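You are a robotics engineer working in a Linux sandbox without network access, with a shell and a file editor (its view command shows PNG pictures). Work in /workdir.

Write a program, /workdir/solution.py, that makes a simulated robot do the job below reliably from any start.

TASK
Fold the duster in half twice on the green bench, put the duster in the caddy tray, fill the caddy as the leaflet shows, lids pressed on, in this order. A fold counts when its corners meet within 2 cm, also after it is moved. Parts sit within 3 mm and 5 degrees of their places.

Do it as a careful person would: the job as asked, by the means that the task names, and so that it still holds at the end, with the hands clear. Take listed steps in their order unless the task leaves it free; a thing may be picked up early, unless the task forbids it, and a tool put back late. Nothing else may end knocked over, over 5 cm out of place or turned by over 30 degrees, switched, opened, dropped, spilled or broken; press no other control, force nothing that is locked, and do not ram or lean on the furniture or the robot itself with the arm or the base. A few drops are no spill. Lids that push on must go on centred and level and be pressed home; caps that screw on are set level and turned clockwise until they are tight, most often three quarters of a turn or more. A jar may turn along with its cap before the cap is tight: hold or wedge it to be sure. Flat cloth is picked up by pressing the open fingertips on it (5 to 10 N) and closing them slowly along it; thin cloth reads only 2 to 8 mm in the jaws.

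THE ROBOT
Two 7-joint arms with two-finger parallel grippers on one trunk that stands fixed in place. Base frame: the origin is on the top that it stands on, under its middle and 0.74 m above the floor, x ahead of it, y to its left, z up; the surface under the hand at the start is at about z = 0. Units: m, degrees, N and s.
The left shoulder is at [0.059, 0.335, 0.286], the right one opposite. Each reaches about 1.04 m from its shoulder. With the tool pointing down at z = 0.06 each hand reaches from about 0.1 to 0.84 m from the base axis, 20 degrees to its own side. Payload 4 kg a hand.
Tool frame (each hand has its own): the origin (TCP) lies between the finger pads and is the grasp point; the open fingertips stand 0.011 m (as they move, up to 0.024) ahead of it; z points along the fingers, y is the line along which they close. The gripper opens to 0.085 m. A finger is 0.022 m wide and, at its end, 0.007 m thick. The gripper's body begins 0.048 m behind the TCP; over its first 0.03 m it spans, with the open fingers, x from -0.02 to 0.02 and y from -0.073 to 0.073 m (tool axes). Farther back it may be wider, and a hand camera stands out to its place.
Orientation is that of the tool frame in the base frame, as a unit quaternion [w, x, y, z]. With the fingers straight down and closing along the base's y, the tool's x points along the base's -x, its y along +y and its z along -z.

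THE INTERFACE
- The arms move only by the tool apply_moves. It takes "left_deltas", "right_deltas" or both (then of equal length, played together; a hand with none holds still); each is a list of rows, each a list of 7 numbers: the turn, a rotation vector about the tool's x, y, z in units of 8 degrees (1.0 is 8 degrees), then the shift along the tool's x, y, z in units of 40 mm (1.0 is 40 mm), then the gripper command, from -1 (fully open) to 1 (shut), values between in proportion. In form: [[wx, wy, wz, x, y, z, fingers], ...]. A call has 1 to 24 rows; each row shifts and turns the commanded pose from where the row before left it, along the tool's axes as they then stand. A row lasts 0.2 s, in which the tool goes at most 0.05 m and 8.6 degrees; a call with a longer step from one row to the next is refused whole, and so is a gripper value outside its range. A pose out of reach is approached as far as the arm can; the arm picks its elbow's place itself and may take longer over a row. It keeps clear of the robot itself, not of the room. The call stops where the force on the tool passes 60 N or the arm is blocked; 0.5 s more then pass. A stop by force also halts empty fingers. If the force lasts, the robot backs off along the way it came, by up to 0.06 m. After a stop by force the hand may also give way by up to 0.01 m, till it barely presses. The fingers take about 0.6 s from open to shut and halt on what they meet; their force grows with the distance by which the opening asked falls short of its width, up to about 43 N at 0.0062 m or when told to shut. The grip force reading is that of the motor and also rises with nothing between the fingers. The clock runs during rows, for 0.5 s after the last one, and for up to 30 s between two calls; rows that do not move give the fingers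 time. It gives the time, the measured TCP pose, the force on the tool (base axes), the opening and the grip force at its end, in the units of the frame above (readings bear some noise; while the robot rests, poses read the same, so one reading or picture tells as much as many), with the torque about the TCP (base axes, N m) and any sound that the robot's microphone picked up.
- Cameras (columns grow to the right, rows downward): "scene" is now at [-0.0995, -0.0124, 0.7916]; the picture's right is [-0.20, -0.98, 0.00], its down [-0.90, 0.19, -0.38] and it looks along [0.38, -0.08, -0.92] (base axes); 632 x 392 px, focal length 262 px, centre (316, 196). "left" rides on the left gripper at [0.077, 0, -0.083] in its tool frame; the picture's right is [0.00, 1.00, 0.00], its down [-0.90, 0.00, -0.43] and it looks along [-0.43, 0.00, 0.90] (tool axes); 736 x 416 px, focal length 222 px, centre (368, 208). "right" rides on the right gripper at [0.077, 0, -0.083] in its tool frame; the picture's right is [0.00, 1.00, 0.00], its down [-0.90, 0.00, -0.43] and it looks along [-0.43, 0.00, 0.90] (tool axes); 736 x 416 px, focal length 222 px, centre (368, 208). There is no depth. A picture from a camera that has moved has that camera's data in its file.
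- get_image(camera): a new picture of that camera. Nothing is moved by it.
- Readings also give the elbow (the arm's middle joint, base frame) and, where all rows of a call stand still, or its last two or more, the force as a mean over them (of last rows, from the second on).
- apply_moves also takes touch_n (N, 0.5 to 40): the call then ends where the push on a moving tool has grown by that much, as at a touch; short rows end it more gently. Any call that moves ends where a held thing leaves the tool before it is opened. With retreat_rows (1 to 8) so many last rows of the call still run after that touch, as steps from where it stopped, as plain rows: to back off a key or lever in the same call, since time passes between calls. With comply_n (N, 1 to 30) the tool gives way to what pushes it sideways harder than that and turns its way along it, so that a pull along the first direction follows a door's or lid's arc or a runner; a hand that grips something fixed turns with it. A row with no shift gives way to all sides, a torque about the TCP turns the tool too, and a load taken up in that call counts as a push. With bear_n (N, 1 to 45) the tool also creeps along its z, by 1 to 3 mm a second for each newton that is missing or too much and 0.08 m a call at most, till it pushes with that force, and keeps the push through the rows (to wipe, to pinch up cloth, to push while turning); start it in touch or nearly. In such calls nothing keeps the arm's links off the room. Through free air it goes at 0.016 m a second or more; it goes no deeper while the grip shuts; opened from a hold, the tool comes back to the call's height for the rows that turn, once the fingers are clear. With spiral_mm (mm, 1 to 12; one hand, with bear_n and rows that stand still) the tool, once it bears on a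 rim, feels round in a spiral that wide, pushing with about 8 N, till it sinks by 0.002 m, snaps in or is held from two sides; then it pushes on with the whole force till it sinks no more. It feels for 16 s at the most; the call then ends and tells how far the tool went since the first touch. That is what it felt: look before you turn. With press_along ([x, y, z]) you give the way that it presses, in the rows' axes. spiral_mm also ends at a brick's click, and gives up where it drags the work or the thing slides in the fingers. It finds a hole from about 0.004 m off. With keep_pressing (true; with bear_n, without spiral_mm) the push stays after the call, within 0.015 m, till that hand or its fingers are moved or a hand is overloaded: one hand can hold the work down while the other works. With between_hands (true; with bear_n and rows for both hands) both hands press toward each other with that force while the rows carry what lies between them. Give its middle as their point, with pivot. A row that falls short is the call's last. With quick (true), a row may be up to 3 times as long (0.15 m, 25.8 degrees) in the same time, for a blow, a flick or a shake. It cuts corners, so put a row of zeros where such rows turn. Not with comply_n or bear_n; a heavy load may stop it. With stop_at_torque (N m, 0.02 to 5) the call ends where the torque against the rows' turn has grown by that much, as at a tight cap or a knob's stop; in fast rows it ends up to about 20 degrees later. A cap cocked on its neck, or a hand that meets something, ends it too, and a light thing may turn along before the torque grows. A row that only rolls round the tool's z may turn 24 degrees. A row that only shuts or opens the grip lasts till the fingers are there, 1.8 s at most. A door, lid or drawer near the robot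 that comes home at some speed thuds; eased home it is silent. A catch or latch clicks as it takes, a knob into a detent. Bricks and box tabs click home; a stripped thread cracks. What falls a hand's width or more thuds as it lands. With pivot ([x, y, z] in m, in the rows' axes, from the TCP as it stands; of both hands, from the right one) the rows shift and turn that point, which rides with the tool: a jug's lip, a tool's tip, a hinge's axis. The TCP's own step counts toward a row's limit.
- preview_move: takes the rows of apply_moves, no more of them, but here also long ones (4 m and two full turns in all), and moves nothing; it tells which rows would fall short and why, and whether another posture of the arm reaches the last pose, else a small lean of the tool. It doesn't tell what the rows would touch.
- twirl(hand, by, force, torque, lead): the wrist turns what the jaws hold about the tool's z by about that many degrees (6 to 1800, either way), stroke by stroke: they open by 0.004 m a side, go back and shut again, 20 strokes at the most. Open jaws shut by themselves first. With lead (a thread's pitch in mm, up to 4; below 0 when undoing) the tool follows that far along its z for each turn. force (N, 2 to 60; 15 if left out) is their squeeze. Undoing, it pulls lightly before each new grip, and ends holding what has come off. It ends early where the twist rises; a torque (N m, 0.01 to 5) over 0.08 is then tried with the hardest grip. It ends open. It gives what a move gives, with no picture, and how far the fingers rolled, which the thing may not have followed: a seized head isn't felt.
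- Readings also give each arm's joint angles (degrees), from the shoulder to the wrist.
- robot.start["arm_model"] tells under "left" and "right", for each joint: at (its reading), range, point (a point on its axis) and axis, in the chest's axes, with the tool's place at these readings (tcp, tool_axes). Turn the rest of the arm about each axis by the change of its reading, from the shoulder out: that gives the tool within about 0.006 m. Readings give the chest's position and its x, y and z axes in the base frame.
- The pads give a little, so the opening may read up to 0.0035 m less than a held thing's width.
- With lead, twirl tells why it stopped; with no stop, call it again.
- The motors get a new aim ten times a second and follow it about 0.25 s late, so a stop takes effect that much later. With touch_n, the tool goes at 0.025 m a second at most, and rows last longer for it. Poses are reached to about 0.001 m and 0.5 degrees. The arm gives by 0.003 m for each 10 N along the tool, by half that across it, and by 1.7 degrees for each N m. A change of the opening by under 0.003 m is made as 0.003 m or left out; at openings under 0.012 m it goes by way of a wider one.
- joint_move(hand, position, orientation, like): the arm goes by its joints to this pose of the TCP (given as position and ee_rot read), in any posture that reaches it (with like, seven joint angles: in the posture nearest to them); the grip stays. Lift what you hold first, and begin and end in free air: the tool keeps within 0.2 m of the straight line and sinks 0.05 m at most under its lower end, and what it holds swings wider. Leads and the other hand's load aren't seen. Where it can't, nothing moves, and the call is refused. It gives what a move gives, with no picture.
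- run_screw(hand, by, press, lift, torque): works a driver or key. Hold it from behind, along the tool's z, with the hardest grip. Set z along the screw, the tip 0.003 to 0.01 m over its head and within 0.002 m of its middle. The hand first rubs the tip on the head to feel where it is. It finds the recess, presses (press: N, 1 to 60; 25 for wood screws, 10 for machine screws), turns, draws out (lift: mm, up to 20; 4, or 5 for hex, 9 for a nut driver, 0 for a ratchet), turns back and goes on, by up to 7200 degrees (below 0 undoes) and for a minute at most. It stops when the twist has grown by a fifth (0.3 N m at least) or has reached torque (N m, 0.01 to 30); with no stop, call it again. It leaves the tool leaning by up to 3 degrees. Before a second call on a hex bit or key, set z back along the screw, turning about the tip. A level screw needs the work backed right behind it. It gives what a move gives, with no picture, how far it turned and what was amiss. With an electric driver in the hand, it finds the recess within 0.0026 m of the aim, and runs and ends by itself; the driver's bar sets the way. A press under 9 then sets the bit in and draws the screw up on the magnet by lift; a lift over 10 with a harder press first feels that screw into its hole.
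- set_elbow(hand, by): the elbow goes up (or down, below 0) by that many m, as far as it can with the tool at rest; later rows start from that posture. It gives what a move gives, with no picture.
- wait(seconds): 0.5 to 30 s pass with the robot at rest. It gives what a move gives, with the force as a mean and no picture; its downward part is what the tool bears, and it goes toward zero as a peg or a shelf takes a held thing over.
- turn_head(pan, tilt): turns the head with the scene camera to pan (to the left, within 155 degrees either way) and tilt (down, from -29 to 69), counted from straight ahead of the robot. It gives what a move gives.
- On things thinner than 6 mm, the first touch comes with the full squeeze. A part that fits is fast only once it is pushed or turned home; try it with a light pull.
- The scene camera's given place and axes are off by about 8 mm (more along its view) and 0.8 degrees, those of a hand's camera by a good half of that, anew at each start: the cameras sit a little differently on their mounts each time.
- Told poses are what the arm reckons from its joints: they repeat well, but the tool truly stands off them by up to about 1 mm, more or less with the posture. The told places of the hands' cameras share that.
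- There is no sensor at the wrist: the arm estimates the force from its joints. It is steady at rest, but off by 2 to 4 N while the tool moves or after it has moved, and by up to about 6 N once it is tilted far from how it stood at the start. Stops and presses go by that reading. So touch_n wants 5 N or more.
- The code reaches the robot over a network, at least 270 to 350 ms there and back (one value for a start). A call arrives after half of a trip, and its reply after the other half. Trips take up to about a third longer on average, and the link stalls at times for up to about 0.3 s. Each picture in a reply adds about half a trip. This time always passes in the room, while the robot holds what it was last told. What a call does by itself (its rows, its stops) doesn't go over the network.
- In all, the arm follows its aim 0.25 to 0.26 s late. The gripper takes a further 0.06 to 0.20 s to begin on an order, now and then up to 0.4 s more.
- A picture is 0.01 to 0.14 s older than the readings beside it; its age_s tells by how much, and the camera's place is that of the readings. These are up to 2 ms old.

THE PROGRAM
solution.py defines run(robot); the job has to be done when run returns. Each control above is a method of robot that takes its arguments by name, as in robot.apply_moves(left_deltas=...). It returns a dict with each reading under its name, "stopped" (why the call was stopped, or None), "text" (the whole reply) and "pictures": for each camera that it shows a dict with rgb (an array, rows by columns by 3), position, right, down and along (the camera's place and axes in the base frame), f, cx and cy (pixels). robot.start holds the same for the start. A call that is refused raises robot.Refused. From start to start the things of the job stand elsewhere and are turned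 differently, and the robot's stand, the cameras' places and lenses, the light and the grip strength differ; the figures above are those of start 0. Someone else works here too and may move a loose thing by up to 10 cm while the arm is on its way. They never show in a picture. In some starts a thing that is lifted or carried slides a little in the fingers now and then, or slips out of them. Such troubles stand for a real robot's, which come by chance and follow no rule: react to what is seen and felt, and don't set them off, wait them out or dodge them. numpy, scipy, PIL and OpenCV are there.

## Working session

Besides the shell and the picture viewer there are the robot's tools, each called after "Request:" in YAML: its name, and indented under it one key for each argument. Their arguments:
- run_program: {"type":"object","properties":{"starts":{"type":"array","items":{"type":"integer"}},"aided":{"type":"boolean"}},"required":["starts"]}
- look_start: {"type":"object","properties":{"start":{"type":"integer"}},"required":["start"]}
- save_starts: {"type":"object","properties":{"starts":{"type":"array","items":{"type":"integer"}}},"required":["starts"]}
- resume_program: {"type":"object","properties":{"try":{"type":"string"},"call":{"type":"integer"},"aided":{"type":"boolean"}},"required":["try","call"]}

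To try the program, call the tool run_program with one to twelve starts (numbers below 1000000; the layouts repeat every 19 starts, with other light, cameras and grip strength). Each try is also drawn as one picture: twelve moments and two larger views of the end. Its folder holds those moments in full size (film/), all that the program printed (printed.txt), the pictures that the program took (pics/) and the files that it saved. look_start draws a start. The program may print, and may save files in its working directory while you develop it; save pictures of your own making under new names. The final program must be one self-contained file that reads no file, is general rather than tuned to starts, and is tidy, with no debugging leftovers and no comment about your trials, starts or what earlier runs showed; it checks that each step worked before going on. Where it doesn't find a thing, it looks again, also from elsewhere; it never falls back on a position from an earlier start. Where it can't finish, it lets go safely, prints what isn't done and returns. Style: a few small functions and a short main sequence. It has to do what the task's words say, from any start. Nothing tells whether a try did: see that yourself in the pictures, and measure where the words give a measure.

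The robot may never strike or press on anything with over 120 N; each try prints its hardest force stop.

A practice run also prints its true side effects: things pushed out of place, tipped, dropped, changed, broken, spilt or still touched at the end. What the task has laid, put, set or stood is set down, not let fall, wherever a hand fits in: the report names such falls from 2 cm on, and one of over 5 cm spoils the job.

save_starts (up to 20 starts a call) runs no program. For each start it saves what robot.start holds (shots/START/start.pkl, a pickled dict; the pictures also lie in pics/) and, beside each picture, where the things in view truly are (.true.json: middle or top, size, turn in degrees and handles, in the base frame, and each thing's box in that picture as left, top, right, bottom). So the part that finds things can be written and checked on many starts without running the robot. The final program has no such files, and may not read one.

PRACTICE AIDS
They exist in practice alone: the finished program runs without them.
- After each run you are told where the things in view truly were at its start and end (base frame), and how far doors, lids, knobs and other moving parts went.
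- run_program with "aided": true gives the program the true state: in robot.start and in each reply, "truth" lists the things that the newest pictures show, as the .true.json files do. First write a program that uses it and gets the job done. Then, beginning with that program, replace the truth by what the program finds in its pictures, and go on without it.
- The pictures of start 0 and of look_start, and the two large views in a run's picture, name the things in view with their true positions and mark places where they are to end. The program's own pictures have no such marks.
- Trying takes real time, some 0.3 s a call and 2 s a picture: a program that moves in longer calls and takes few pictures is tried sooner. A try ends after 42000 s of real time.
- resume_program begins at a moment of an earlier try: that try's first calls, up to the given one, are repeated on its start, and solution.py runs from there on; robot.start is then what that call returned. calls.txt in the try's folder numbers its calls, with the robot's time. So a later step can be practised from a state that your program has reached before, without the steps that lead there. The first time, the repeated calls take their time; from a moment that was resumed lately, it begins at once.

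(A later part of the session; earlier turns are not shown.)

View /workdir/v/a.png

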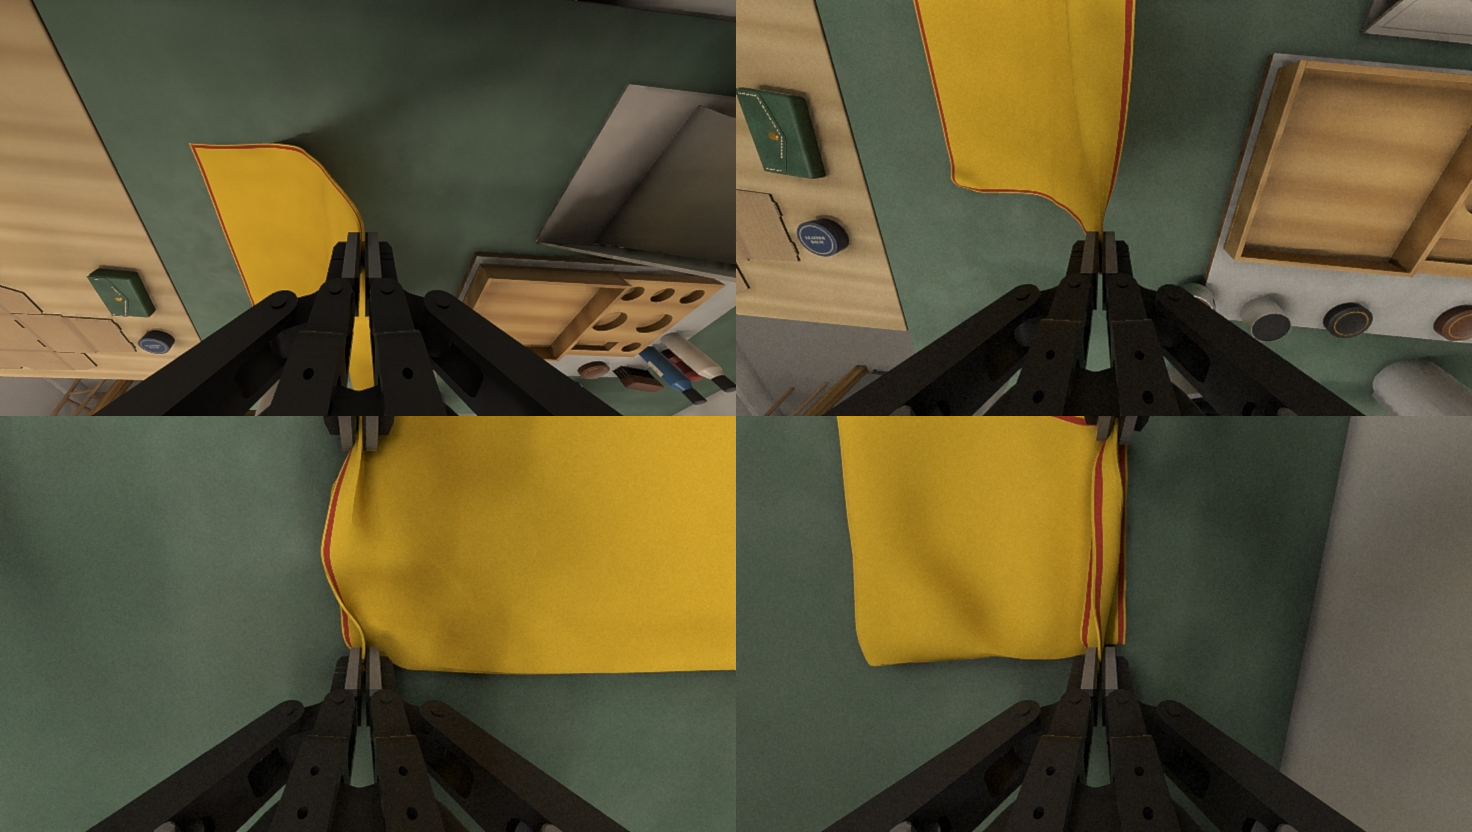

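```bash
cd /workdir && cat > src/80_cloth_see.py <<'E'


# ---------------------------------------------------------------- seeing the duster

SIDE = 0.288
CELL = 0.001


@dataclass
class Corner:
    """A corner of the duster's outline, with the directions of the two sides that leave it."""
    point: np.ndarray
    sides: np.ndarray

    def sides_by(self, direction):
        """Its sides, first the one that runs more nearly in this direction."""
        return self.sides[np.argsort(-self.sides @ direction)]


class TopView:
    """The duster seen from straight above. What is not at the given height shifts between pictures and drops out."""

    def __init__(self, pictures, middle, reach=0.3, height=0.002):
        steps = np.arange(-reach, reach, CELL)
        self.origin = level(middle, height) - [reach, reach, 0]
        grid = level(middle, height) + np.stack(np.meshgrid(steps, steps, [0], indexing="ij"), -1)[:, :, 0]
        pixels = [p.project(grid) for p in pictures]
        seen = np.array([p.free[p.cells(px)] > 0 for p, px in zip(pictures, pixels)])
        rgb = np.array([sample(cv2.GaussianBlur(p.rgb, (0, 0), 0.5), px) for p, px in zip(pictures, pixels)])
        warm = rgb[..., 0] + 0.04 > 2.5 * (rgb[..., 2] + 0.04)
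        red = rgb @ np.float32([1.67, -2.4, 1.15]) / (rgb[..., 0] + 0.15)    # nothing for any mix of yellow and green
        found = blobs(grown(grown((warm | ~seen).all(axis=0) & seen.any(axis=0), -3), 3), 600)
        if not found:
            raise Trouble("the duster is not in view")
        self.mask = ndimage.binary_fill_holes(found[0])
        self.whole = np.pad(seen.any(axis=0)[3:-3, 3:-3], 3)[grown(self.mask, 3)].all()
        self.flat_hem = np.where(seen, red, 1).min(axis=0)
        self.any_hem = np.where(seen, red, 0).max(axis=0)
        self.middle = self.points(np.argwhere(self.mask)).mean(axis=0)
        self.area = self.mask.sum() * CELL ** 2
        ring = max(cv2.findContours(self.mask.astype(np.uint8), cv2.RETR_EXTERNAL, cv2.CHAIN_APPROX_NONE)[0], key=len)
        ring = ndimage.gaussian_filter1d(self.points(ring[:, 0, ::-1]), 1.5, axis=0, mode="wrap")
        run = np.r_[0, np.cumsum(norm(np.diff(ring, axis=0)))]
        self.outline = np.transpose([np.interp(np.arange(0, run[-1], CELL), run, column) for column in ring.T])

    def points(self, cells):
        return self.origin + np.c_[cells * CELL, np.zeros(len(cells))]

    def at(self, image, points):
        return sample(image, (points - self.origin)[..., 1::-1] / CELL)

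    def corner(self, i, near, far):
        """Where the outline's stretches from near to far cells before and after its point i meet."""
        ends = self.outline[(i + np.array([[near, far], [-near, -far]])) % len(self.outline)]
        sides = unit(ends[:, 1] - ends[:, 0])
        along = np.linalg.lstsq(sides.T * [1, -1], ends[1, 0] - ends[0, 0], rcond=None)[0]
        return Corner(ends[0, 0] + along[0] * sides[0], sides)

    def corner_towards(self, direction):
        return self.corner(np.argmax(self.outline @ direction), 14, 45)

    def free_corners(self):
        """Hemmed right-angled corners that lie flat on the bench."""
        steps = unit(self.outline - np.roll(self.outline, 12, axis=0))
        bend = np.cross(steps, np.roll(steps, -12, axis=0))[:, 2]
        corners = []
        for i in np.flatnonzero((bend > 0.75) & (bend == ndimage.maximum_filter1d(bend, 25, mode="wrap"))):
            corner = self.corner(i, 5, 19)
            along, depth = np.meshgrid(np.arange(0.005, 0.02, 0.002), np.arange(0.001, 0.006, 0.001))
            hem = [self.at(self.flat_hem, corner.point + along[..., None] * a + depth[..., None] * b).max(axis=0).mean()
                   for a, b in (corner.sides, corner.sides[::-1])]
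            corner.info = hem, angle_between(*corner.sides), norm(corner.point - self.outline[i])
            if min(hem) > 0.2 and abs(angle_between(*corner.sides) - 90) < 18 and norm(corner.point - self.outline[i]) < 0.006:
                corners.append(corner)
        return corners

    @cached_property
    def box(self):
        """The smallest rectangle round it: its axis nearest to x, and its size along and across that."""
        angle = cv2.minAreaRect(np.float32(self.outline[:, :2] / CELL))[2]
        axes = turn(Z, (angle + 45) % 90 - 45)
        return axes[:, 0], np.ptp(self.outline @ axes, axis=0)[:2]

    def hem_depth(self):
        """How far inside the outline a hem lies at most."""
        depth = ndimage.distance_transform_edt(self.mask)[self.any_hem > 0.25]
        return np.sort(np.r_[np.zeros(20), depth])[-20] * CELL
E
cat > dev/t_top.py <<'E'
import sys; sys.path.insert(0,'/workdir/dev')
from rec import *
ns=load_src(); globals().update({k:v for k,v in ns.items() if k[:2]!='__'})
def show(V,pics,truth=None,half=.19,scale=1,text=''):
    st=np.arange(half,-half,-.001/scale); g=np.stack(np.meshgrid(st,st,[0],indexing='ij'),-1)[:,:,0]+level(V.middle,V.origin[2])
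    im=np.mean([sample(bgr(p),p.project(g)) for p in pics],0).astype(np.uint8); px=lambda P:(half-(np.array(P)-V.middle)[...,[1,0]])*1000*scale
    dots(im,px(V.outline[::6]),(255,255,255))
    if truth is not None:
        for k,q in enumerate(px(truth)): dots(im,q,(255,0,255),r=2); cv2.putText(im,f'{k}:{truth[k][2]*1000:.0f}',tuple((q+[3,-3+8*(k%2)]).astype(int)),0,.35,(255,0,255),1)
    for c in V.free_corners():
        for s in c.sides: cv2.line(im,tuple(px(c.point).astype(int)),tuple(px(c.point+.02*s).astype(int)),(255,0,0),1)
    cv2.putText(im,f'{text} {(V.box[1]*1000).round()} f{V.area/V.box[1].prod():.2f} h{V.hem_depth()*1000:.0f}',(3,12),0,.42,(255,255,255),1); return im
def grid(ims,n):
    ims=ims+[ims[0]*0]*(-len(ims)%n); return np.vstack([np.hstack(ims[i:i+n]) for i in range(0,len(ims),n)])
if __name__=='__main__':
    out=[]
    for run in sorted(glob.glob('runs/013_start*'))+sorted(glob.glob('runs/012_start[0125]')):
        r=Rec(ns,run); I=[i for i,x in enumerate(r.shots) if x['cam']=='left' and x['meta']['position'][2]>.3 and x['meta']['position'][1]>.2]
        r.pic(I[0])
        for i in I[-1:] if '013' in run else I:
            p=r.pic(i); d=[t for t in r.shots[i]['truth'] if t['name']=='duster'][0]; V=TopView([p],d['centre']); out.append(show(V,[p],d['own_corners'],text=run[5:]))
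            print(run[5:],[(np.round(c.info[0],2).tolist(),round(c.info[1]),round(1000*norm(c.point-d['own_corners']).min())) for c in V.free_corners()])
    cv2.imwrite('v/a.png',grid(out[:20],5))
E
time python3 dev/t_top.py | sed 's/000*[0-9]*//g; s/99999*[0-9]*//g'
```

```text
013_start0 [([0.51, 0.46], 95, 8)]Traceback (most recent call last):
  File "/workdir/dev/t_top.py", line 19, in <module>
    r.pic(I[0])
          ~^^^
IndexError: list index out of range

real	0m0.707s
user	0m0.770s
sys	0m0.098s
```

View /workdir/v/a.png

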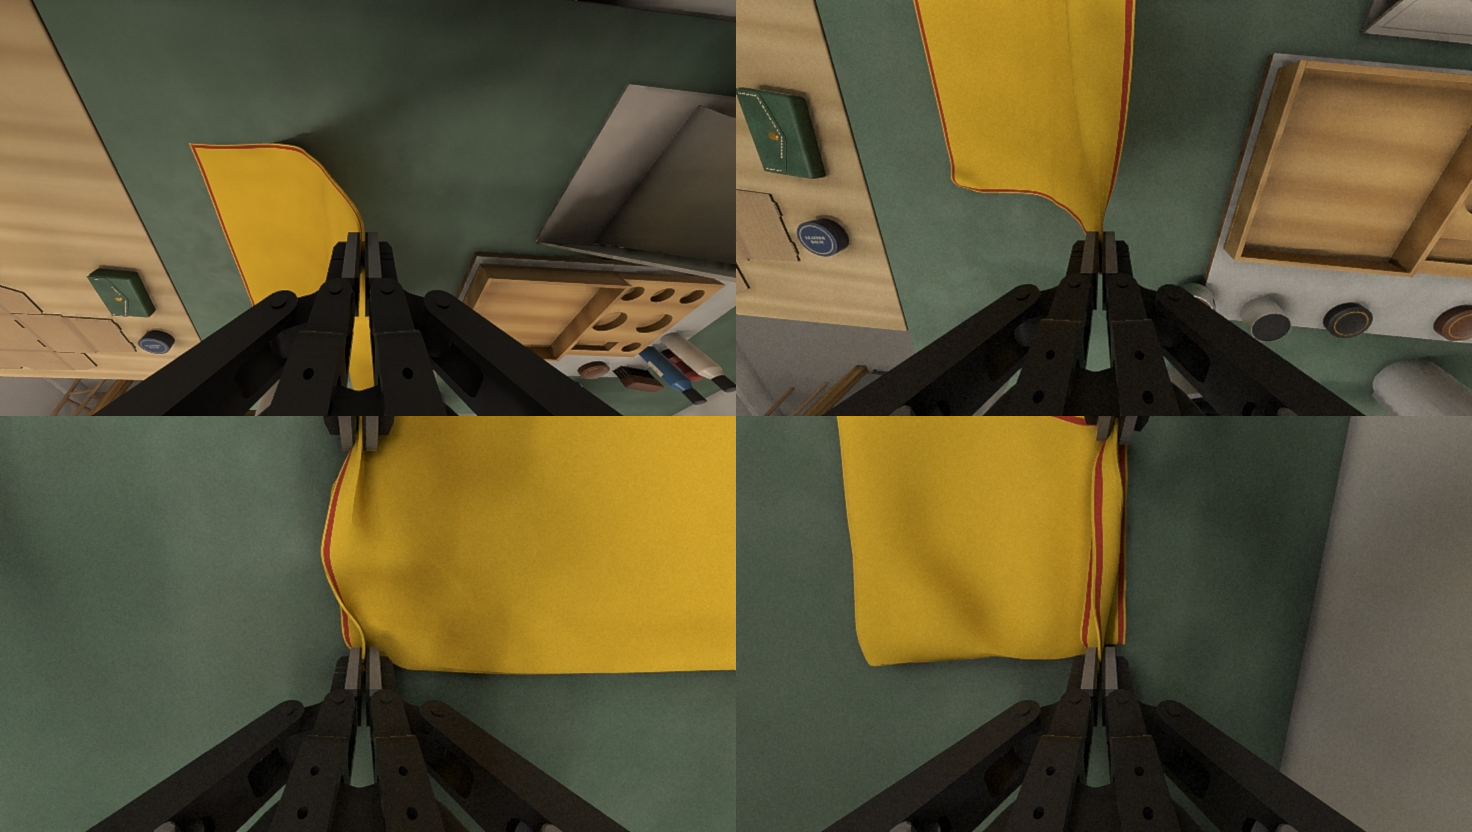

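```bash
cd /workdir && sed -i 's/^        r.pic(I\[0\])$/        if not I: continue\n        r.pic(I[0])/' dev/t_top.py && sed -i 's/np.round(c.info\[0\],2).tolist()/(np.array(c.info[0])*100).astype(int).tolist()/' dev/t_top.py && python3 dev/t_top.py
```

```text
013_start0 [([51, 45], 95, 8)]
013_start10 [([43, 42], 102, 5)]
013_start13 [([46, 35], 104, 8)]
013_start15 [([45, 41], 100, 6)]
013_start16 [([37, 26], 102, 3)]
013_start3 [([36, 32], 98, 2)]
013_start5 []
013_start6 [([33, 23], 93, 5)]
013_start8 [([36, 33], 94, 4)]
012_start0 [([46, 45], 92, 11), ([42, 44], 100, 7)]
012_start0 [([21, 24], 100, 21)]
012_start1 [([43, 42], 92, 6), ([38, 40], 99, 4)]
012_start1 [([46, 43], 103, 9), ([49, 53], 83, 5)]
012_start1 [([23, 45], 99, 4)]
012_start1 [([55, 55], 84, 10)]
012_start2 [([36, 33], 91, 7), ([29, 29], 97, 7)]
012_start2 [([40, 36], 105, 1)]
012_start5 [([37, 33], 92, 5)]
012_start5 [([37, 41], 94, 13), ([43, 41], 85, 6)]
012_start5 [([38, 44], 98, 7), ([38, 32], 102, 6)]
012_start5 [([46, 41], 96, 6)]
```

View /workdir/v/a.png

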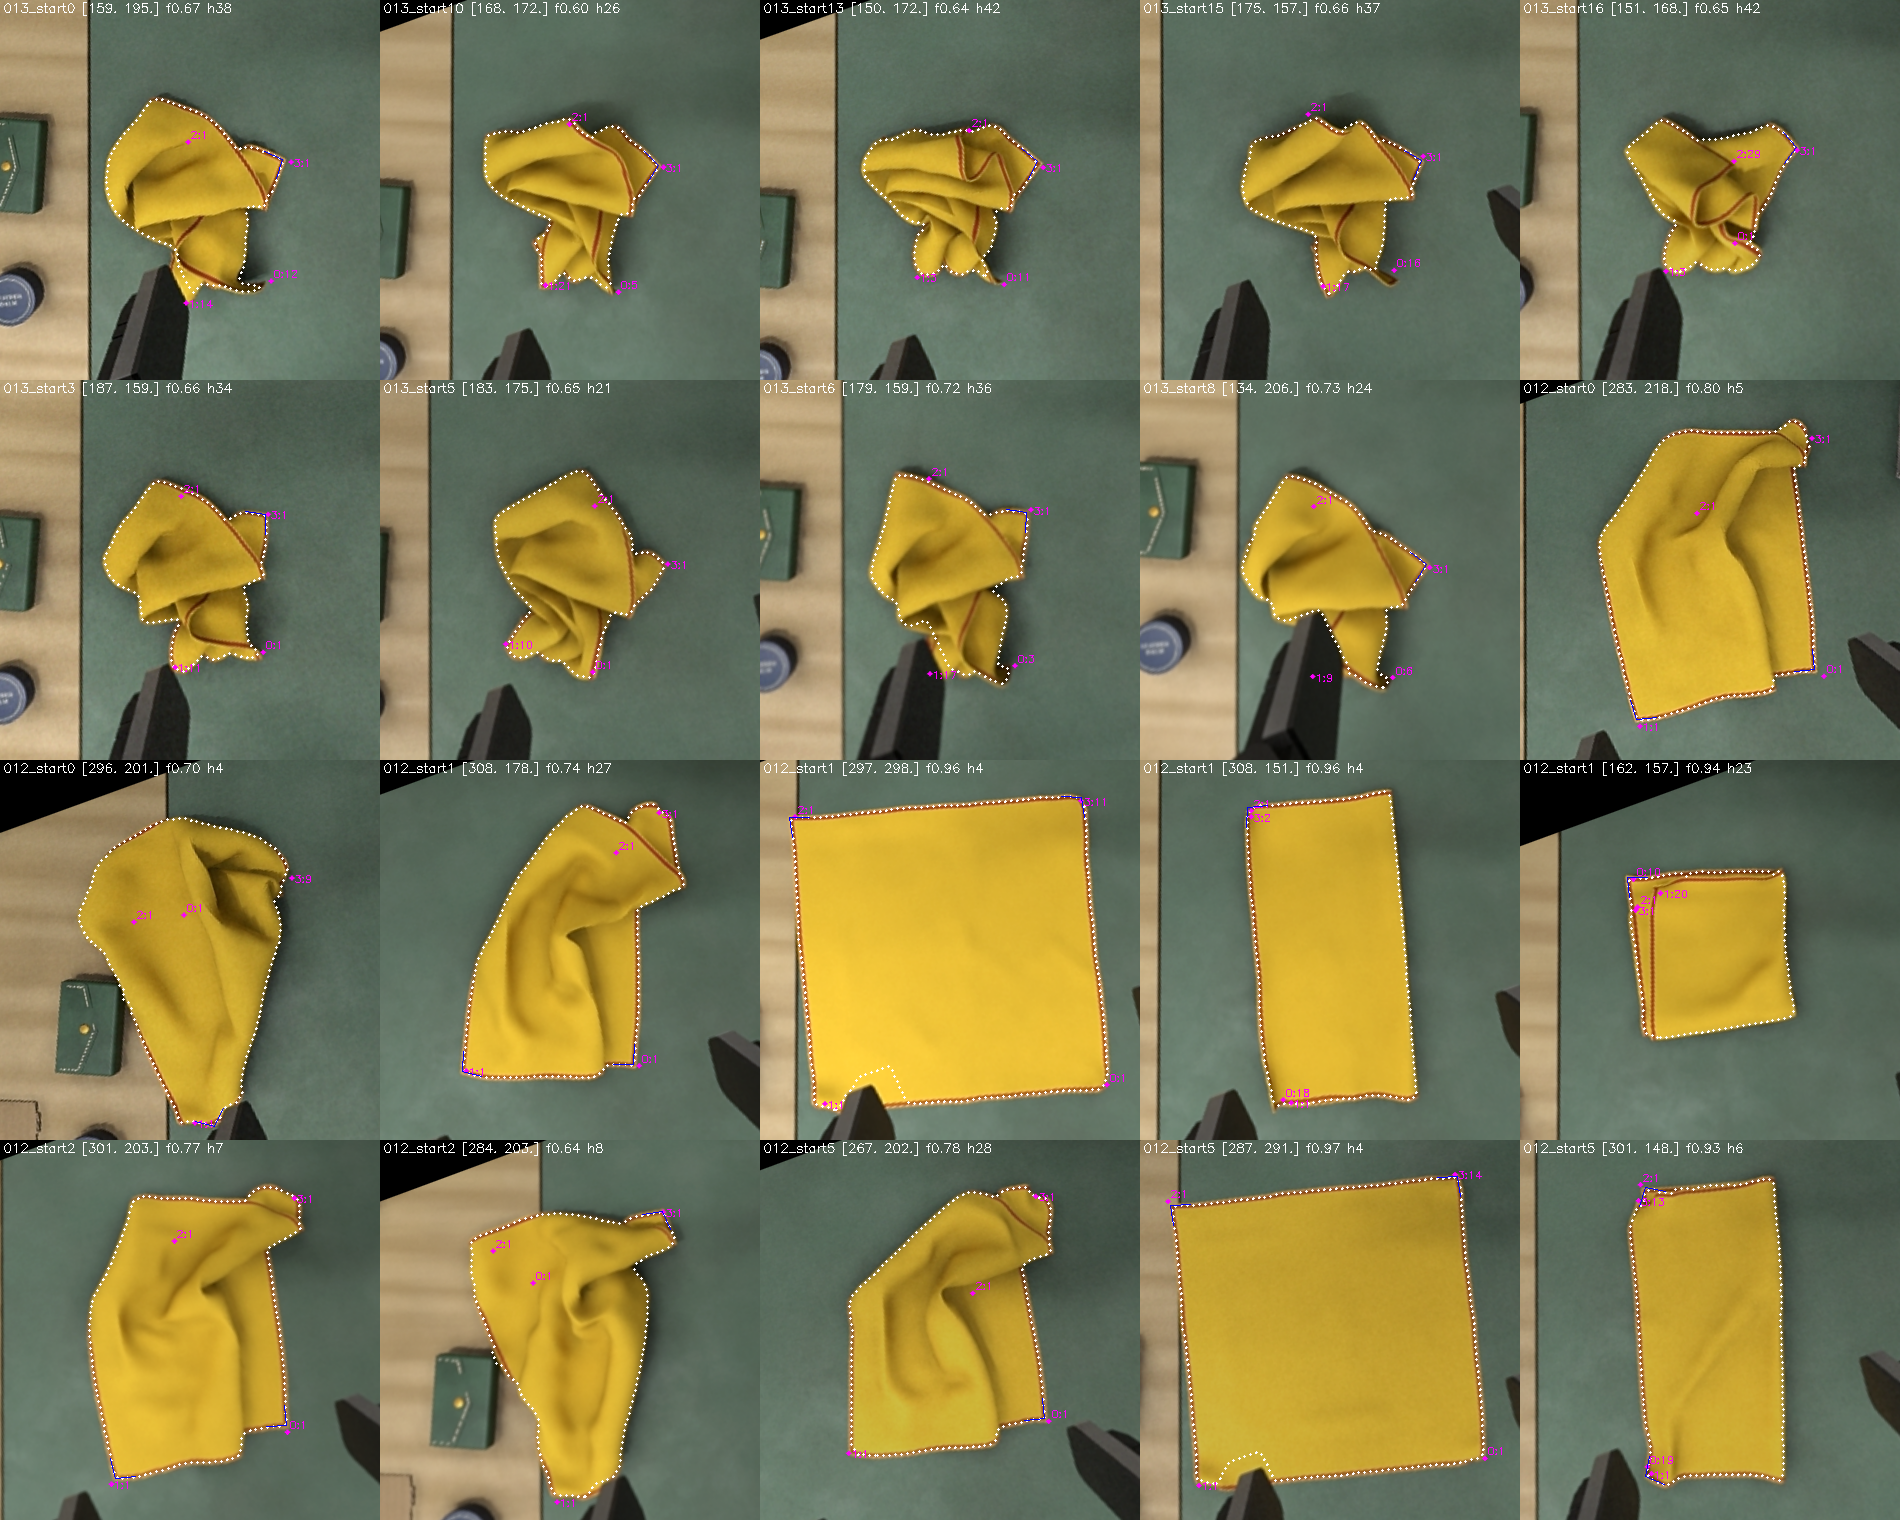

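```bash
cd /workdir && python3 - <<'E'
import sys; sys.path.insert(0,'dev')
from ed import sub
sub('80_cloth','''        warm = rgb[..., 0] + 0.04 > 2.5 * (rgb[..., 2] + 0.04)
''','''        warmth = np.where(seen, (rgb[..., 0] + 0.04) / (rgb[..., 2] + 0.04), 9).min(axis=0)
        beside = ndimage.minimum_filter(cv2.blur(warmth, (5, 5)), 13)
        warm = (warmth > np.minimum(1.0 + 0.8 * beside, 2.7)) & grown(grown(warmth > 2.7, -2), 7) & seen.any(axis=0)
''','blobs(grown(grown((warm | ~seen).all(axis=0) & seen.any(axis=0), -3), 3), 600)','blobs(grown(grown(warm, -1), 1), 600)',
'''        self.flat_hem =''','''        self.seen = seen.any(axis=0)
        self.flat_hem =''')
sub('70_fill','''def let_go(rig, hand):''','''def let_go(rig, hand):''')
E
cat > src/85_cloth.py <<'E'


# ---------------------------------------------------------------- handling the duster

P = dict(pinch=0.04, inset=0.010, pull=(0.04, 0.017), short=(0.028, 0.028), land=(0.008, 0.014), sweep=(0.008, 0.014), press=0,
         rise=(0.15, 0.15), side=(0.013, 0.013, 0.022, 0.013), stow=(0.045, 0.012))


def stand_back(rig, y=0.05):
    rig.travel("right", pose(apply(rig.room.board, (-0.04, y, 0.2)), downward(-120)))


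def overview(rig, middle):
    """Look at the whole duster from two places above it."""
    rig.jaws({"left": FULL_OPEN})
    for _ in range(3):
        spots = [level(middle, 0.25) + (-0.025, y, 0) for y in (-0.06, 0.06)]
        pictures = []
        for spot in sorted(spots, key=lambda spot: norm(spot - rig.tool("left")[:3, 3])):
            rig.travel("left", pose(np.maximum(spot, (0.3, -1, 0)), downward(200, -15)))
            pictures.append(look(rig, "left"))
        view = TopView(pictures, middle)
        if view.whole:
            return view
        middle = view.middle
    raise Trouble("the duster is partly hidden")


def holding(rig, tips, twists=0.0, leans=(0, 0), square=False):
    """Poses for fingertips on these points. Two hands line up with each other; one, the left, has its twist for a yaw."""
    yaws = np.zeros(len(tips)) + twists + (bearing(tips[0] - tips[1]) + 180 if len(tips) > 1 else 0)
    poses, shortfall = rig.stance(*(dict(zip(HANDS, column)) for column in (tips, yaws, leans)), square)
    if shortfall > 0.015:
        raise Trouble("the hands have no room there")
    return poses


def tips_of(rig, hands=HANDS):
    return np.array([apply(rig.tool(h), Z * fingertip(0)) for h in hands])


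def carry(rig, stances, speed=0.12):
    """Move through these poses, and make sure that the cloth is still held."""
    rig.glide({h: [s[h] for s in stances] for h in stances[0]}, speed)
    if min(rig.width(h) for h in stances[0]) < 0.0008:
        raise Trouble("the duster is not in the fingers")


def pinch(rig, view, grips, onward, opening):
    """Press the open fingertips on the cloth and close them slowly along it."""
    low = {h: shifted(f, Z * (0.004 + 0.011 * abs(f[2, 0]))) for h, f in grips.items()}
    rig.jaws(dict.fromkeys(grips, opening))
    rig.line_up({h: [shifted(low[h], 0.05 * Z), low[h], *(s[h] for s in onward)] for h in grips})
    close = TopView([look(rig, "left")], apply(grips["left"], Z * fingertip(0)), 0.04)
    log('  agree', round(np.mean((view.at(view.mask, close.points(np.argwhere(close.seen))) > 0.5) == close.mask[close.seen]), 2))
    if np.mean((view.at(view.mask, close.points(np.argwhere(close.seen))) > 0.5) == close.mask[close.seen]) < 0.75:
        raise Trouble("the duster has moved")
    rig.glide({h: [low[h]] for h in grips}, 0.08)
    fingers = np.r_[np.full(3, 1 - 2 * opening / FULL_OPEN), np.linspace(1 - 2 * opening / FULL_OPEN, 1, 9), 1]
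    rig.opening.update(dict.fromkeys(grips, 0))
    rig.play(dict.fromkeys(grips, np.c_[np.zeros((13, 6)), fingers]), bear_n=8)
    log('  pinched', rig.robot.n, [(rig.width(h), round(angle_between(rig.tool(h)[:3, 2], -Z))) for h in grips])
    cnote(rig, 'pinched', grips)
    if min(rig.width(h) for h in grips) < 0.0008:
        raise Trouble("the fingers closed on nothing")


def release(rig, hands, sweep, down=0.0, press=0):
    """Open the fingers and stroke the pinched edge out flat."""
    rig.jaws(dict.fromkeys(hands, 0.025), 4)
    tools = {h: shifted(rig.tool(h), -down * Z) for h in hands}
    rig.glide({h: [f, shifted(f, sweep)] for h, f in tools.items()}, 0.05)
    if press:
        cnote(rig, 'swept', hands)
        rig.glide({h: [shifted(f, sweep * 0.8)] for h, f in tools.items()}, 0.05)
        rig.play({h: [[0] * 6 + [rig.command(h)]] * 15 for h in hands}, bear_n=press)
    rig.glide({h: [shifted(rig.tool(h), 0.2 * sweep + 0.02 * Z), shifted(rig.tool(h), 0.07 * Z)] for h in hands}, 0.08)


def pull(rig, view, corners):
    """Draw the heap out along the bench by one corner."""
    goal = np.array([0.62, rig.room.board[1, 3] + 0.35, 0.02])
    corner = min(corners or [view.corner_towards(unit(level(goal - view.middle)))], key=lambda c: norm(c.point - goal))
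    inward = unit(corner.sides.sum(axis=0))
    yaw = (bearing(inward) - 35) % 180 + 125
    path = [holding(rig, [p], yaw) for p in (level(corner.point, 0.03), goal + (-0.06, 0, 0.03), goal)]
    pinch(rig, view, holding(rig, [level(corner.point + P['pull'][1] * inward)], yaw, square=True), path, P['pull'][0])
    carry(rig, path)
    release(rig, ["left"], 0.01 * Z)


def neighbours(corners):
    """Pairs of corners, for the left and the right hand, that seem to end one edge; the handiest first."""
    pairs = []
    for left, right in itertools.permutations(corners, 2):
        line = left.point - right.point
        (a, a_in), (b, b_in) = left.sides_by(-line), right.sides_by(line)
        if 0.1 < norm(line) < 0.31 and -30 < bearing(line) < 150 and max(angle_between([a, -b], -line)) < 36 and a_in @ b_in > 0:
            pairs.append((abs(bearing(line) - 90) / 100 - a_in[0], left, right))
    return [pair[1:] for pair in sorted(pairs, key=lambda pair: pair[0])]


def spread(rig, view, left, right):
    """Hang the duster up by two corners and lay it out flat."""
    line = left.point - right.point
    sides = np.array([left.sides_by(-line), right.sides_by(line)])
    tips = np.array([level(left.point), level(right.point)]) + 0.013 * sides[:, 0] + P['inset'] * sides[:, 1]
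    twists = np.array([(bearing(side) - bearing(line) + 90) % 180 - 90 for side in sides[:, 0]])
    lane = rig.room.board[1, 3] + 0.475

    def held(x, z, lean, angle=95, span=SIDE - 0.03):
        middle = np.array([x, lane + 0.087 * (x - 0.47), z])
        return holding(rig, middle + np.outer([0.5, -0.5], span * heading(angle)), leans=(min(lean, 15), -lean))

    up = [holding(rig, tips + 0.04 * Z, twists, (5, -5)), held(0.47, 0.17, 25, (bearing(line) + 95) / 2, (norm(line) + SIDE) / 2 - 0.03),
          held(0.56, 0.33, 35), held(0.62, 0.32, 35)]
    down = [held(0.62, 0.28, 35), held(0.59, 0.24, 35), held(0.47, 0.11, 25), held(0.345, 0.008, 10)]
    pinch(rig, view, holding(rig, tips, twists, square=True), up + down, P['pinch'])
    carry(rig, up)
    carry(rig, down)
    release(rig, HANDS, 0.035 * heading(185))


def far_corner(rig, hand, ahead, outward):
    """The corner that a hand is folding towards, as its own camera sees it."""
    tip = tips_of(rig, [hand])[0]
    view = TopView([look(rig, hand)], tip + 0.1 * ahead, 0.16)
    front = view.outline[view.outline @ ahead > (view.outline @ ahead).max() - 0.04]
    return front[np.argmax(front @ (ahead + outward))]


def fold(rig, view, layers):
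    """Fold the duster in half: leftwards when it is flat, and then away from the robot."""
    axis, size = view.box
    ahead, across = (axis, np.cross(Z, axis))[::1 if layers > 1 and size[0] > size[1] else -1]
    k = layers - 1
    leans = ((0, 0), (5, -25))[k]
    corners = np.array([level(view.corner_towards(side * across - ahead).point) for side in (1, -1)])
    insets = P['side'][2 * k:2 * k + 2]
    tips = corners + P['inset'] * ahead + np.outer([-insets[0], insets[1]], across)
    raised_tips = tips + P['rise'][k] * Z + (0.01 if P['rise'][k] < 0.15 else -0.01) * ahead + (0.15 - P['rise'][k]) * 1.5 * ahead
    lift = [holding(rig, p, leans=leans) for p in (tips + 0.02 * Z, raised_tips)]
    pinch(rig, view, holding(rig, tips, leans=leans, square=True), [*lift, holding(rig, tips + 0.17 * ahead + 0.02 * Z, leans=leans)], P['pinch'])
    carry(rig, lift, 0.08)
    span = norm(tips[0] - tips[1])
    for stage in (((0.3, 0.83), (0.6, 0.57)), ((0.85, 0.27), (0.96, 0.14)), ((1, 0),)):
        left, right = (level(far_corner(rig, hand, ahead, side * across)) for hand, side in zip(HANDS, (1, -1)))
        cnote(rig, 'aim', HANDS, (ahead, across), left, right)
        line = unit(left - right)
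        forward = unit(ahead - line * (ahead @ line))
        goal = left - np.outer([insets[0], insets[0] + span], line) - P['short'][k] * forward
        carry(rig, [holding(rig, (raised_tips + share * (goal - raised_tips)) * [1, 1, 0] + max(height * P['rise'][k], P['land'][k]) * Z, leans=leans)
                    for share, height in stage], 0.06)
    cnote(rig, 'landed', HANDS, (ahead, across))
    landed = tips_of(rig)
    release(rig, HANDS, 0.035 * forward, P['land'][k] - P['sweep'][k], P['press'])
    cnote(rig, 'released', HANDS, (ahead, across), tips=landed)


def stow(rig, view):
    """Carry the folded duster by its last crease and lay it in the tray."""
    axis, size = view.box
    across = np.cross(Z, axis)
    crease = np.mean([level(view.corner_towards(side * across - axis).point) for side in (1, -1)], axis=0)
    tip, yaw = crease + P['stow'][1] * axis, bearing(axis) + 270
    stand_back(rig, -0.3)
    up = [holding(rig, [tip + x * axis + z * Z], yaw) for x, z in ((0, 0.03), (0.03, 0.12), (0.05, 0.2))]
    down = [holding(rig, [apply(rig.room.caddy, (x, 0.079, z))], 270) for x, z in ((0.05, 0.2), (0.05, 0.15), (0, 0.08), (-0.042, 0.032))]
    pinch(rig, view, holding(rig, [tip], yaw, square=True), up + down, P['stow'][0])
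    carry(rig, up, 0.08)
    cnote(rig, 'hung', ['left'], cam='right')
    carry(rig, down, 0.08)
    cnote(rig, 'laid', ['left'])
    release(rig, ["left"], -0.022 * X)


def put_down(rig):
    """Lower whatever the fingers still hold, and let go of it."""
    hands = [h for h in HANDS if rig.opening[h] == 0]
    with suppress(Trouble):
        if hands and tips_of(rig, hands)[:, 2].min() > 0.02:
            rig.glide({h: [shifted(rig.tool(h), (0.02 - tips_of(rig, [h])[0, 2]) * Z)] for h in hands}, 0.06)
    for hand in HANDS:
        let_go(rig, hand)


def layers_of(view):
    """1, 2 or 4 if the duster lies flat, folded once or folded twice; else None."""
    small, large = np.sort(view.box[1])
    if view.area > 0.9 * small * large and view.hem_depth() < 0.03:
        for layers, sizes in ((1, (SIDE, SIDE)), (2, (SIDE / 2, SIDE)), (4, (SIDE / 2, SIDE / 2))):
            if np.abs(np.subtract((small, large), sizes)).max() < 0.025:
                return layers
    return None


def do_duster(rig, middle):
    """Spread the duster, fold it twice and put it in the tray, each time going by how it is seen to lie."""
    for _ in range(9):
        try:
            stand_back(rig, min(0.05, middle[1] - rig.room.board[1, 3] - 0.35))
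            view = overview(rig, middle)
            middle, layers, corners = view.middle, layers_of(view), view.free_corners()
            vnote(rig, view, layers, corners)
            if layers == 4 and middle[1] < rig.room.board[1, 3] + 0.18:
                return
            elif layers == 4:
                stow(rig, view)
                middle = apply(rig.room.caddy, (0, 0.079, 0))
            elif layers:
                fold(rig, view, layers)
                middle = middle + ((0, -0.03, 0), (-0.02, 0, 0))[layers - 1]
            elif rig.folded:
                return
            elif pairs := neighbours(corners):
                spread(rig, view, *pairs[0])
                middle = np.array([0.46, rig.room.board[1, 3] + 0.475, 0])
            else:
                pull(rig, view, corners)
                middle = np.array([0.5, rig.room.board[1, 3] + 0.44, 0])
            rig.folded = bool(layers)
        except Trouble as trouble:
            log('TROUBLE', trouble)
            put_down(rig)
    raise Trouble("the duster is not folded and in the tray")
E
cat > dev/cloth_notes.py <<'E'
STARTS={0: [0.4246, 0.1769, 0.2967], 1: [0.4418, 0.1262, 0.2593], 2: [0.4563, 0.056, 0.2677], 3: [0.4394, 0.1358, 0.2863], 4: [0.4511, 0.089, 0.2742], 5: [0.4522, 0.0832, 0.3067], 6: [0.3758, 0.0249, 0.2672], 7: [0.4154, 0.1979, 0.2984], 8: [0.3738, 0.0318, 0.3255], 9: [0.4453, 0.1134, 0.2506], 10: [0.5443, 0.2646, 0.2614], 11: [0.4461, 0.1124, 0.2299], 12: [0.5435, 0.009, 0.3041], 13: [0.4335, 0.1531, 0.2801], 14: [0.5361, 0.0898, 0.2304], 15: [0.3685, 0.0771, 0.3325], 16: [0.4225, 0.181, 0.3017], 17: [0.4461, 0.1124, 0.2301], 18: [0.5351, 0.0937, 0.2929]}
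def which(rig): return min(STARTS,key=lambda s:norm(np.subtract(STARTS[s],rig.robot.start['left_position'])))
def mm(a): return str(np.round(np.array(a)*1000).astype(int).tolist()).replace(', ',',')
def tc(rig):
    t=true_things(rig,'duster') if rig.robot.truth else None
    return (np.array(t[0]['own_corners']),t[0]) if t else (None,None)
def cnote(rig,tag,hands,axes=None,*pts,tips=None,cam='left'):
    if not rig.robot.truth: return
    if not pts: rig.robot.get_image(camera=cam)
    C,t=tc(rig)
    if C is None: return
    T=tips_of(rig,list(hands)) if tips is None else tips*[1,1,0]
    if axes is not None: rig.axes=axes
    else: axes=(X,Y)
    B=np.array([*axes,Z])
    if pts: log('   ',tag,rig.robot.n,'est-true',*[mm(((p-C[np.argmin(norm(C-p)+(C[:,2]>.016))])@B.T)[:2]) for p in pts],'at',mm([(p@B.T)[:2] for p in pts]))
    else: log('   ',tag,rig.robot.n,*[h[0]+':'+' '.join(f'{i}{mm((C[i]-p)@B.T)}' for i in range(4) if norm(C[i]-p)<(.07 if len(T)>1 else .4)) for h,p in zip(hands,T)])
def vnote(rig,view,layers,corners):
    C,t=tc(rig); s=''
    if C is not None:
        D=norm(C[:,None]-C); s=f"open {t['lies_open']} top {t['top_z']} "
        if layers==2: s+='GAP '+mm([np.sort(D[i])[1] for i in (1,2)])+' z'+mm(C[:,2])
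        elif layers==4 or D.max()<.08: s+='GAP '+mm(D.max())+' '+mm(C-C[2]*[1,1,0])
        else: s+=str([(int(np.argmin(norm(C-c.point))),int(norm(C-c.point).min()*1000)) for c in corners])
    log('VIEW',rig.robot.n,'t',rig.robot.t,'layers',layers,mm(view.middle[:2]-[0,rig.room.board[1,3]]),mm(view.box[1]),round(bearing(view.box[0])),'fill',round(view.area/view.box[1].prod(),2),'hem',mm(view.hem_depth()),s)
def truth_of(rig,part,m):
    T=rig.robot.truth or []; T=T['things'] if isinstance(T,dict) else T
    T=[t for t in T if t['name'].split()[-1]==part.name.split()[-1] and t['name'].split()[0] in('small','polish','shine') and ('bottle' not in part.name or part.name in t['name'])]
    return min(T,key=lambda t:norm(m-t['centre'])) if T else None
def note(rig,tag,part,frame,q,ref):
    m=part.middle(frame); T=truth_of(rig,part,m)
    log(' ',tag,rig.robot.n,'q',round(q,2),'d',((m-part.middle(ref))*1000).round(1),'ang',round(angle_between(frame[:3,2],ref[:3,2]),1),*(['true-est',((T['centre']-m)*1000).round(1),'tilt',T['tilt']] if T else []))
def prepare(rig):
    rig.folded=False
    rig.room=Room(*[search_station([look(rig,'scene')],(.42,-.13,0),.25,.012)]*2)
    rig.glide({h:[pose(level(rig.tool(h)[:3,3],.24),downward())] for h in HANDS})
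    rig.travel('left',pose(rig.room.board[:3,3]+[-.02,.5,.2],downward(0,-15)))
    Pi,T=zip(*[(view(rig,HAND,p),rig.tool(HAND)) for p in SURVEY[HAND]])
    rig.room.caddy=search_station(Pi,rig.room.caddy[:3,3],.04,.004)
    calibrate(rig,HAND,Pi,T,.02); find_leaflet(rig.room,Pi); log('caddy',rig.room.caddy[:3,3],bearing(rig.room.caddy[:3,0]),rig.room.leaflet)
    rig.parts=leaflet_parts(); survey(rig,rig.parts,Pi)
    stand_back(rig,-.3)
    Pi,T=zip(*[(view(rig,'left',p),rig.tool('left')) for p in SURVEY['left']])
    calibrate(rig,'left',Pi,T,.0005); log('caddy',rig.room.caddy[:3,3],bearing(rig.room.caddy[:3,0]))
    middle=np.array([.39,rig.room.board[1,3]+.5,0])
    rig.travel('left',pose(middle+[0,-.06,.25],downward(200,-15)))
    return middle
E
cat > dev/exp8.py <<'E'
VAR={0:{},1:dict(sweep=(.005,.010)),2:dict(press=8),3:dict(rise=(.15,.10),pinch=.045,inset=.014,short=(.033,.033)),
     5:dict(rise=(.15,.10),sweep=(.005,.010),press=15),9:dict(side=(.025,.025,.032,.013)),
     7:dict(pinch=.035,inset=.010,short=(.025,.025),stow=(.05,.015)),10:dict(rise=(.15,.10),side=(.03,.03,.035,.013),sweep=(.006,.012))}
def run(robot):
    rig=Rig(Spy(robot)); P.update(VAR.get(which(rig),{})); log(which(rig),VAR.get(which(rig)))
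    try: do_duster(rig,prepare(rig))
    except Trouble as e: log('END',e); print(e)
E
dev/build.sh dev/cloth_notes.py dev/exp8.py && python3 dev/t_top.py | head -12; cat dev/t_any.py
```

```text
013_start0 [([53, 47], 102, 7)]
013_start10 [([43, 43], 103, 4)]
013_start13 [([47, 46], 94, 4)]
013_start15 [([45, 42], 102, 5)]
013_start16 []
013_start3 [([39, 37], 98, 1)]
013_start5 []
013_start6 [([20, 22], 73, 24), ([35, 30], 98, 3)]
013_start8 [([38, 36], 94, 3)]
012_start0 [([48, 46], 92, 10), ([23, 48], 87, 26), ([44, 45], 99, 6)]
012_start0 [([20, 32], 100, 22)]
012_start1 [([46, 43], 91, 4), ([40, 42], 99, 5)]
import sys; sys.path.insert(0,'/workdir/dev')
from off import *; from truth_tab import truth
Fake.get_image=lambda s,camera:{'pictures':{}}
for s in map(int,sys.argv[2:]):
    ns=load_src('/workdir/dev/why.py','/workdir/dev/exp_base.py',sys.argv[1]); f=Fake(ns,s); T=truth(s); f.start['truth']=T
    ns['look']=lambda *a:None; ns['info']=lambda *a:None
    print('start',s); ns['run'](f); print('  t',f.t,f.n)
```

```bash
cd /workdir && python3 - <<'E'
import sys; sys.path.insert(0,'dev')
from ed import sub
sub('80_cloth','if min(hem) > 0.2 and abs(angle_between(*corner.sides) - 90) < 18 and','if min(hem) > max(0.22, 0.65 * max(hem)) and abs(angle_between(*corner.sides) - 95) < 18 and')
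E
cat > dev/t_dry.py <<'E'
import sys,time; sys.path.insert(0,'/workdir/dev')
from off import *; from truth_tab import truth
import cv2
for s in map(int,sys.argv[1:]):
    ns=load_src('/workdir/dev/cloth_notes.py'); globals().update({k:v for k,v in ns.items() if k[:2]!='__'})
    f=Fake(ns,s); f.truth=None; T=truth(s); c=level([t for t in T if t['name']=='care caddy'][0]['centre']); L=[t for t in T if t['name']=='caddy leaflet'][0]['centre'][1]-c[1]
    rig=Rig(f); f.rig=rig; rig.folded=False; rig.room=Room(pose(c),pose(c),(L-.225,L+.225)); cy=c[1]
    W=lambda h:max(rig.state[h+'_grip_width'],.002); rig.width=W
    def rect(x,y,a,b,ang=5): return np.array([x,cy+y,.002])+np.array([[a,b,0],[-a,b,0],[-a,-b,0],[a,-b,0]])/2@turn(Z,ang).T
    d=[t for t in T if t['name']=='duster'][0]['centre']; S={'poly':rect(d[0],d[1]-cy,.09,.16,20)}
    def look(rig,h):
        tool=rig.tool(h); cam=tool@pose(CAMERA,np.transpose([[0,1,0],unit([-.9,0,-.43]),unit([-.43,0,.9])]))
        p=Picture(np.zeros((416,736,3),np.float32)+np.float32([.5,.58,.5]),cam,222,np.array([367.5,207.5]),np.pad(np.ones((412,732),np.uint8),2)); Q=S['poly']; m=Q.mean(0)
        for ins,col in ((0,(1.15,.92,.25)),(.002,(.85,.27,.2)),(.007,(1.15,.92,.25))):
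            R=Q+unit(m-Q)*ins; R=np.concatenate([np.linspace(a,b,30) for a,b in zip(R,np.roll(R,1,0))]); R=R[(R-cam[:3,3])@cam[:3,2]>.02]
            cv2.fillPoly(p.rgb,[(p.project(R)*8).astype(np.int32)],col,8,3)
        for piece in hand_hulls(W(h)): cv2.fillConvexPoly(p.free,cv2.convexHull(p.project(apply(tool,piece)).clip(-9000,9000).astype(np.int32)),0)
        return p
    ns['look']=look
    def wrap(name,after,before=None):
        g=ns[name]
        def w(*a,**k):
            t=f.t; t0=time.time()
            if before: before(*a)
            r=g(*a,**k); after(*a); print('  ',name,round(f.t-t),'s, cpu',round(time.time()-t0,1)); return r
        ns[name]=w
    wrap('pull',lambda *a:S.update(poly=rect(.49,.43,.24,.18,8)))
    wrap('spread',lambda *a:S.update(poly=rect(.46,.475,.288,.288)))
    wrap('fold',lambda r,v,l:S.update(poly=rect(.46,.46,.288,.144) if l==1 else rect(.45,.46,.144,.144)))
    wrap('stow',lambda *a:S.update(poly=rect(c[0],.079,.144,.144,0)))
    g=ns['far_corner']
    def fc(rig,h,ahead,out):
        if rig.tool(h)[2,3]>.16 and h=='left':
            m=S['poly'].mean(0); S['poly']=S['poly']+np.where(((S['poly']-m)@ahead>0)[:,None],-.09*ahead,.0)
        return g(rig,h,ahead,out)
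    ns['far_corner']=fc
    nb=ns['neighbours']; ns['neighbours']=lambda cs:nb(cs) if S['poly'][:,0].ptp()>.2 else [] if False else nb(cs) if np.ptp(S['poly'][:,0])>.2 else []
    ns['neighbours']=lambda cs:nb(cs) if np.ptp(S['poly'][:,0])>.2 else []
    print('start',s,c)
    rig.glide({h:[pose(level(rig.tool(h)[:3,3],.24),downward())] for h in HANDS}); rig.travel('left',pose(c+[-.02,.5,.2],downward(0,-15)))
    stand_back(rig,-.3); [view(rig,'left',p) for p in SURVEY['left']]; m=np.array([.39,cy+.5,0]); rig.travel('left',pose(m+[0,-.06,.25],downward(200,-15))); print('  t',f.t)
    try: ns['do_duster'](rig,m)
    except Trouble as e: print('END',e)
    print('  t',f.t)
E
time python3 dev/t_dry.py 0 2>&1 | cut -c1-150 | tail -50
```

```text
start 0 [ 0.415 -0.107  0.   ]
  t 26.83871229012341
[    0] VIEW 12 t 34.2387 layers None [365,527] [90,161] 20 fill 1.01 hem 7 
[    0]   agree 1.0
[    0]   pinched 16 [(0.002, 0)]
   pull 18 s, cpu 0.1
[    0] VIEW 23 t 57.7387 layers None [490,430] [242,182] 8 fill 0.99 hem 7 
[    1]   agree 0.99
[    1]   pinched 30 [(0.002, 6), (0.002, 7)]
   spread 33 s, cpu 0.7
[    1] VIEW 40 t 99.96 layers 1 [460,475] [290,290] 5 fill 0.99 hem 6 
[    2]   agree 0.99
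[    2]   pinched 47 [(0.002, 0), (0.002, 0)]
   fold 33 s, cpu 0.8
[    2] VIEW 58 t 142.2967 layers 2 [460,460] [290,146] 5 fill 0.99 hem 7 
[    3]   agree 0.99
[    3]   pinched 65 [(0.002, 6), (0.002, 26)]
   fold 30 s, cpu 0.7
[    3] VIEW 76 t 182.3814 layers 4 [450,460] [146,146] 5 fill 0.99 hem 6 
[    3]   agree 1.0
[    3]   pinched 81 [(0.002, 0)]
   stow 35 s, cpu 0.1
[    3] VIEW 92 t 225.1814 layers 4 [415,79] [146,146] 0 fill 0.99 hem 6 
  t 225.1814220821487
real	0m3.630s
user	0m3.769s
sys	0m0.100s
```

```bash
cd /workdir && python3 dev/t_dry.py 1 2 3 4 5 7 9 10 13 17 2>&1 | grep -E "start|TROUBLE|END|!!|  t |Error|line" | cut -c1-150 | tail -50; dev/build.sh dev/cloth_notes.py dev/exp8.py
```

```text
start 1 [ 0.365 -0.157  0.   ]
  t 28.857951047592067
  t 240.0462381162232
start 2 [ 0.415 -0.207  0.   ]
  t 26.88723372633047
   !! call 38 right clear -0.005 slack 41.2 reached True [ 76.  39.  32.  98. -38.  46.  70.] [0.322 0.121 0.102]
   !! call 39 right clear -0.004 slack 29.1 reached True [ 72.  20.  57. 113. -20.  58.  54.] [ 0.375 -0.157  0.2  ]
  t 237.53938604310497
start 3 [ 0.365 -0.157  0.   ]
  t 26.722298421743385
  t 239.24781676573002
start 4 [ 0.415 -0.157  0.   ]
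  t 32.6264826477303
  t 231.5499786200095
start 5 [ 0.415 -0.207  0.   ]
  t 31.320526797113803
  t 232.0337208870439
start 7 [ 0.415 -0.107  0.   ]
  t 26.931150882957404
  t 225.5632585776819
start 9 [ 0.365 -0.157  0.   ]
  t 38.81309393995966
[    3] TROUBLE the left arm has no clear way to [0.48 0.22 0.25]
[    6] TROUBLE the left arm has no clear way to [0.48 0.22 0.25]
[    8] TROUBLE the left arm has no clear way to [0.48 0.22 0.25]
[   10] TROUBLE the left arm has no clear way to [0.48 0.22 0.25]
[   12] TROUBLE the left arm has no clear way to [0.48 0.22 0.25]
[   14] TROUBLE the left arm has no clear way to [0.48 0.22 0.25]
[   16] TROUBLE the left arm has no clear way to [0.48 0.22 0.25]
[   19] TROUBLE the left arm has no clear way to [0.48 0.22 0.25]
END the duster is not folded and in the tray
  t 117.44058494312083
start 10 [ 0.415 -0.107  0.   ]
  t 24.299999999999958
  t 221.80744760038544
start 13 [ 0.415 -0.107  0.   ]
  t 26.16736251989285
  t 223.82170250127766
start 17 [ 0.365 -0.157  0.   ]
  t 38.585270589646825
[    1] TROUBLE the left arm has no clear way to [0.48 0.22 0.25]
   !! call 28 left clear -0.005 slack 44.9 reached True [  9.  44. -10.  70.   7.  67. -82.] [0.62  0.193 0.16 ]
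   !! call 31 left clear -0.005 slack 44.9 reached True [  9.  44. -10.  70.   7.  67. -82.] [0.62  0.193 0.16 ]
   !! call 32 left clear -0.006 slack 36.5 reached True [  6.  13. -19. 106.  19.  52. -54.] [0.475 0.223 0.25 ]
  t 258.86622553487047
```

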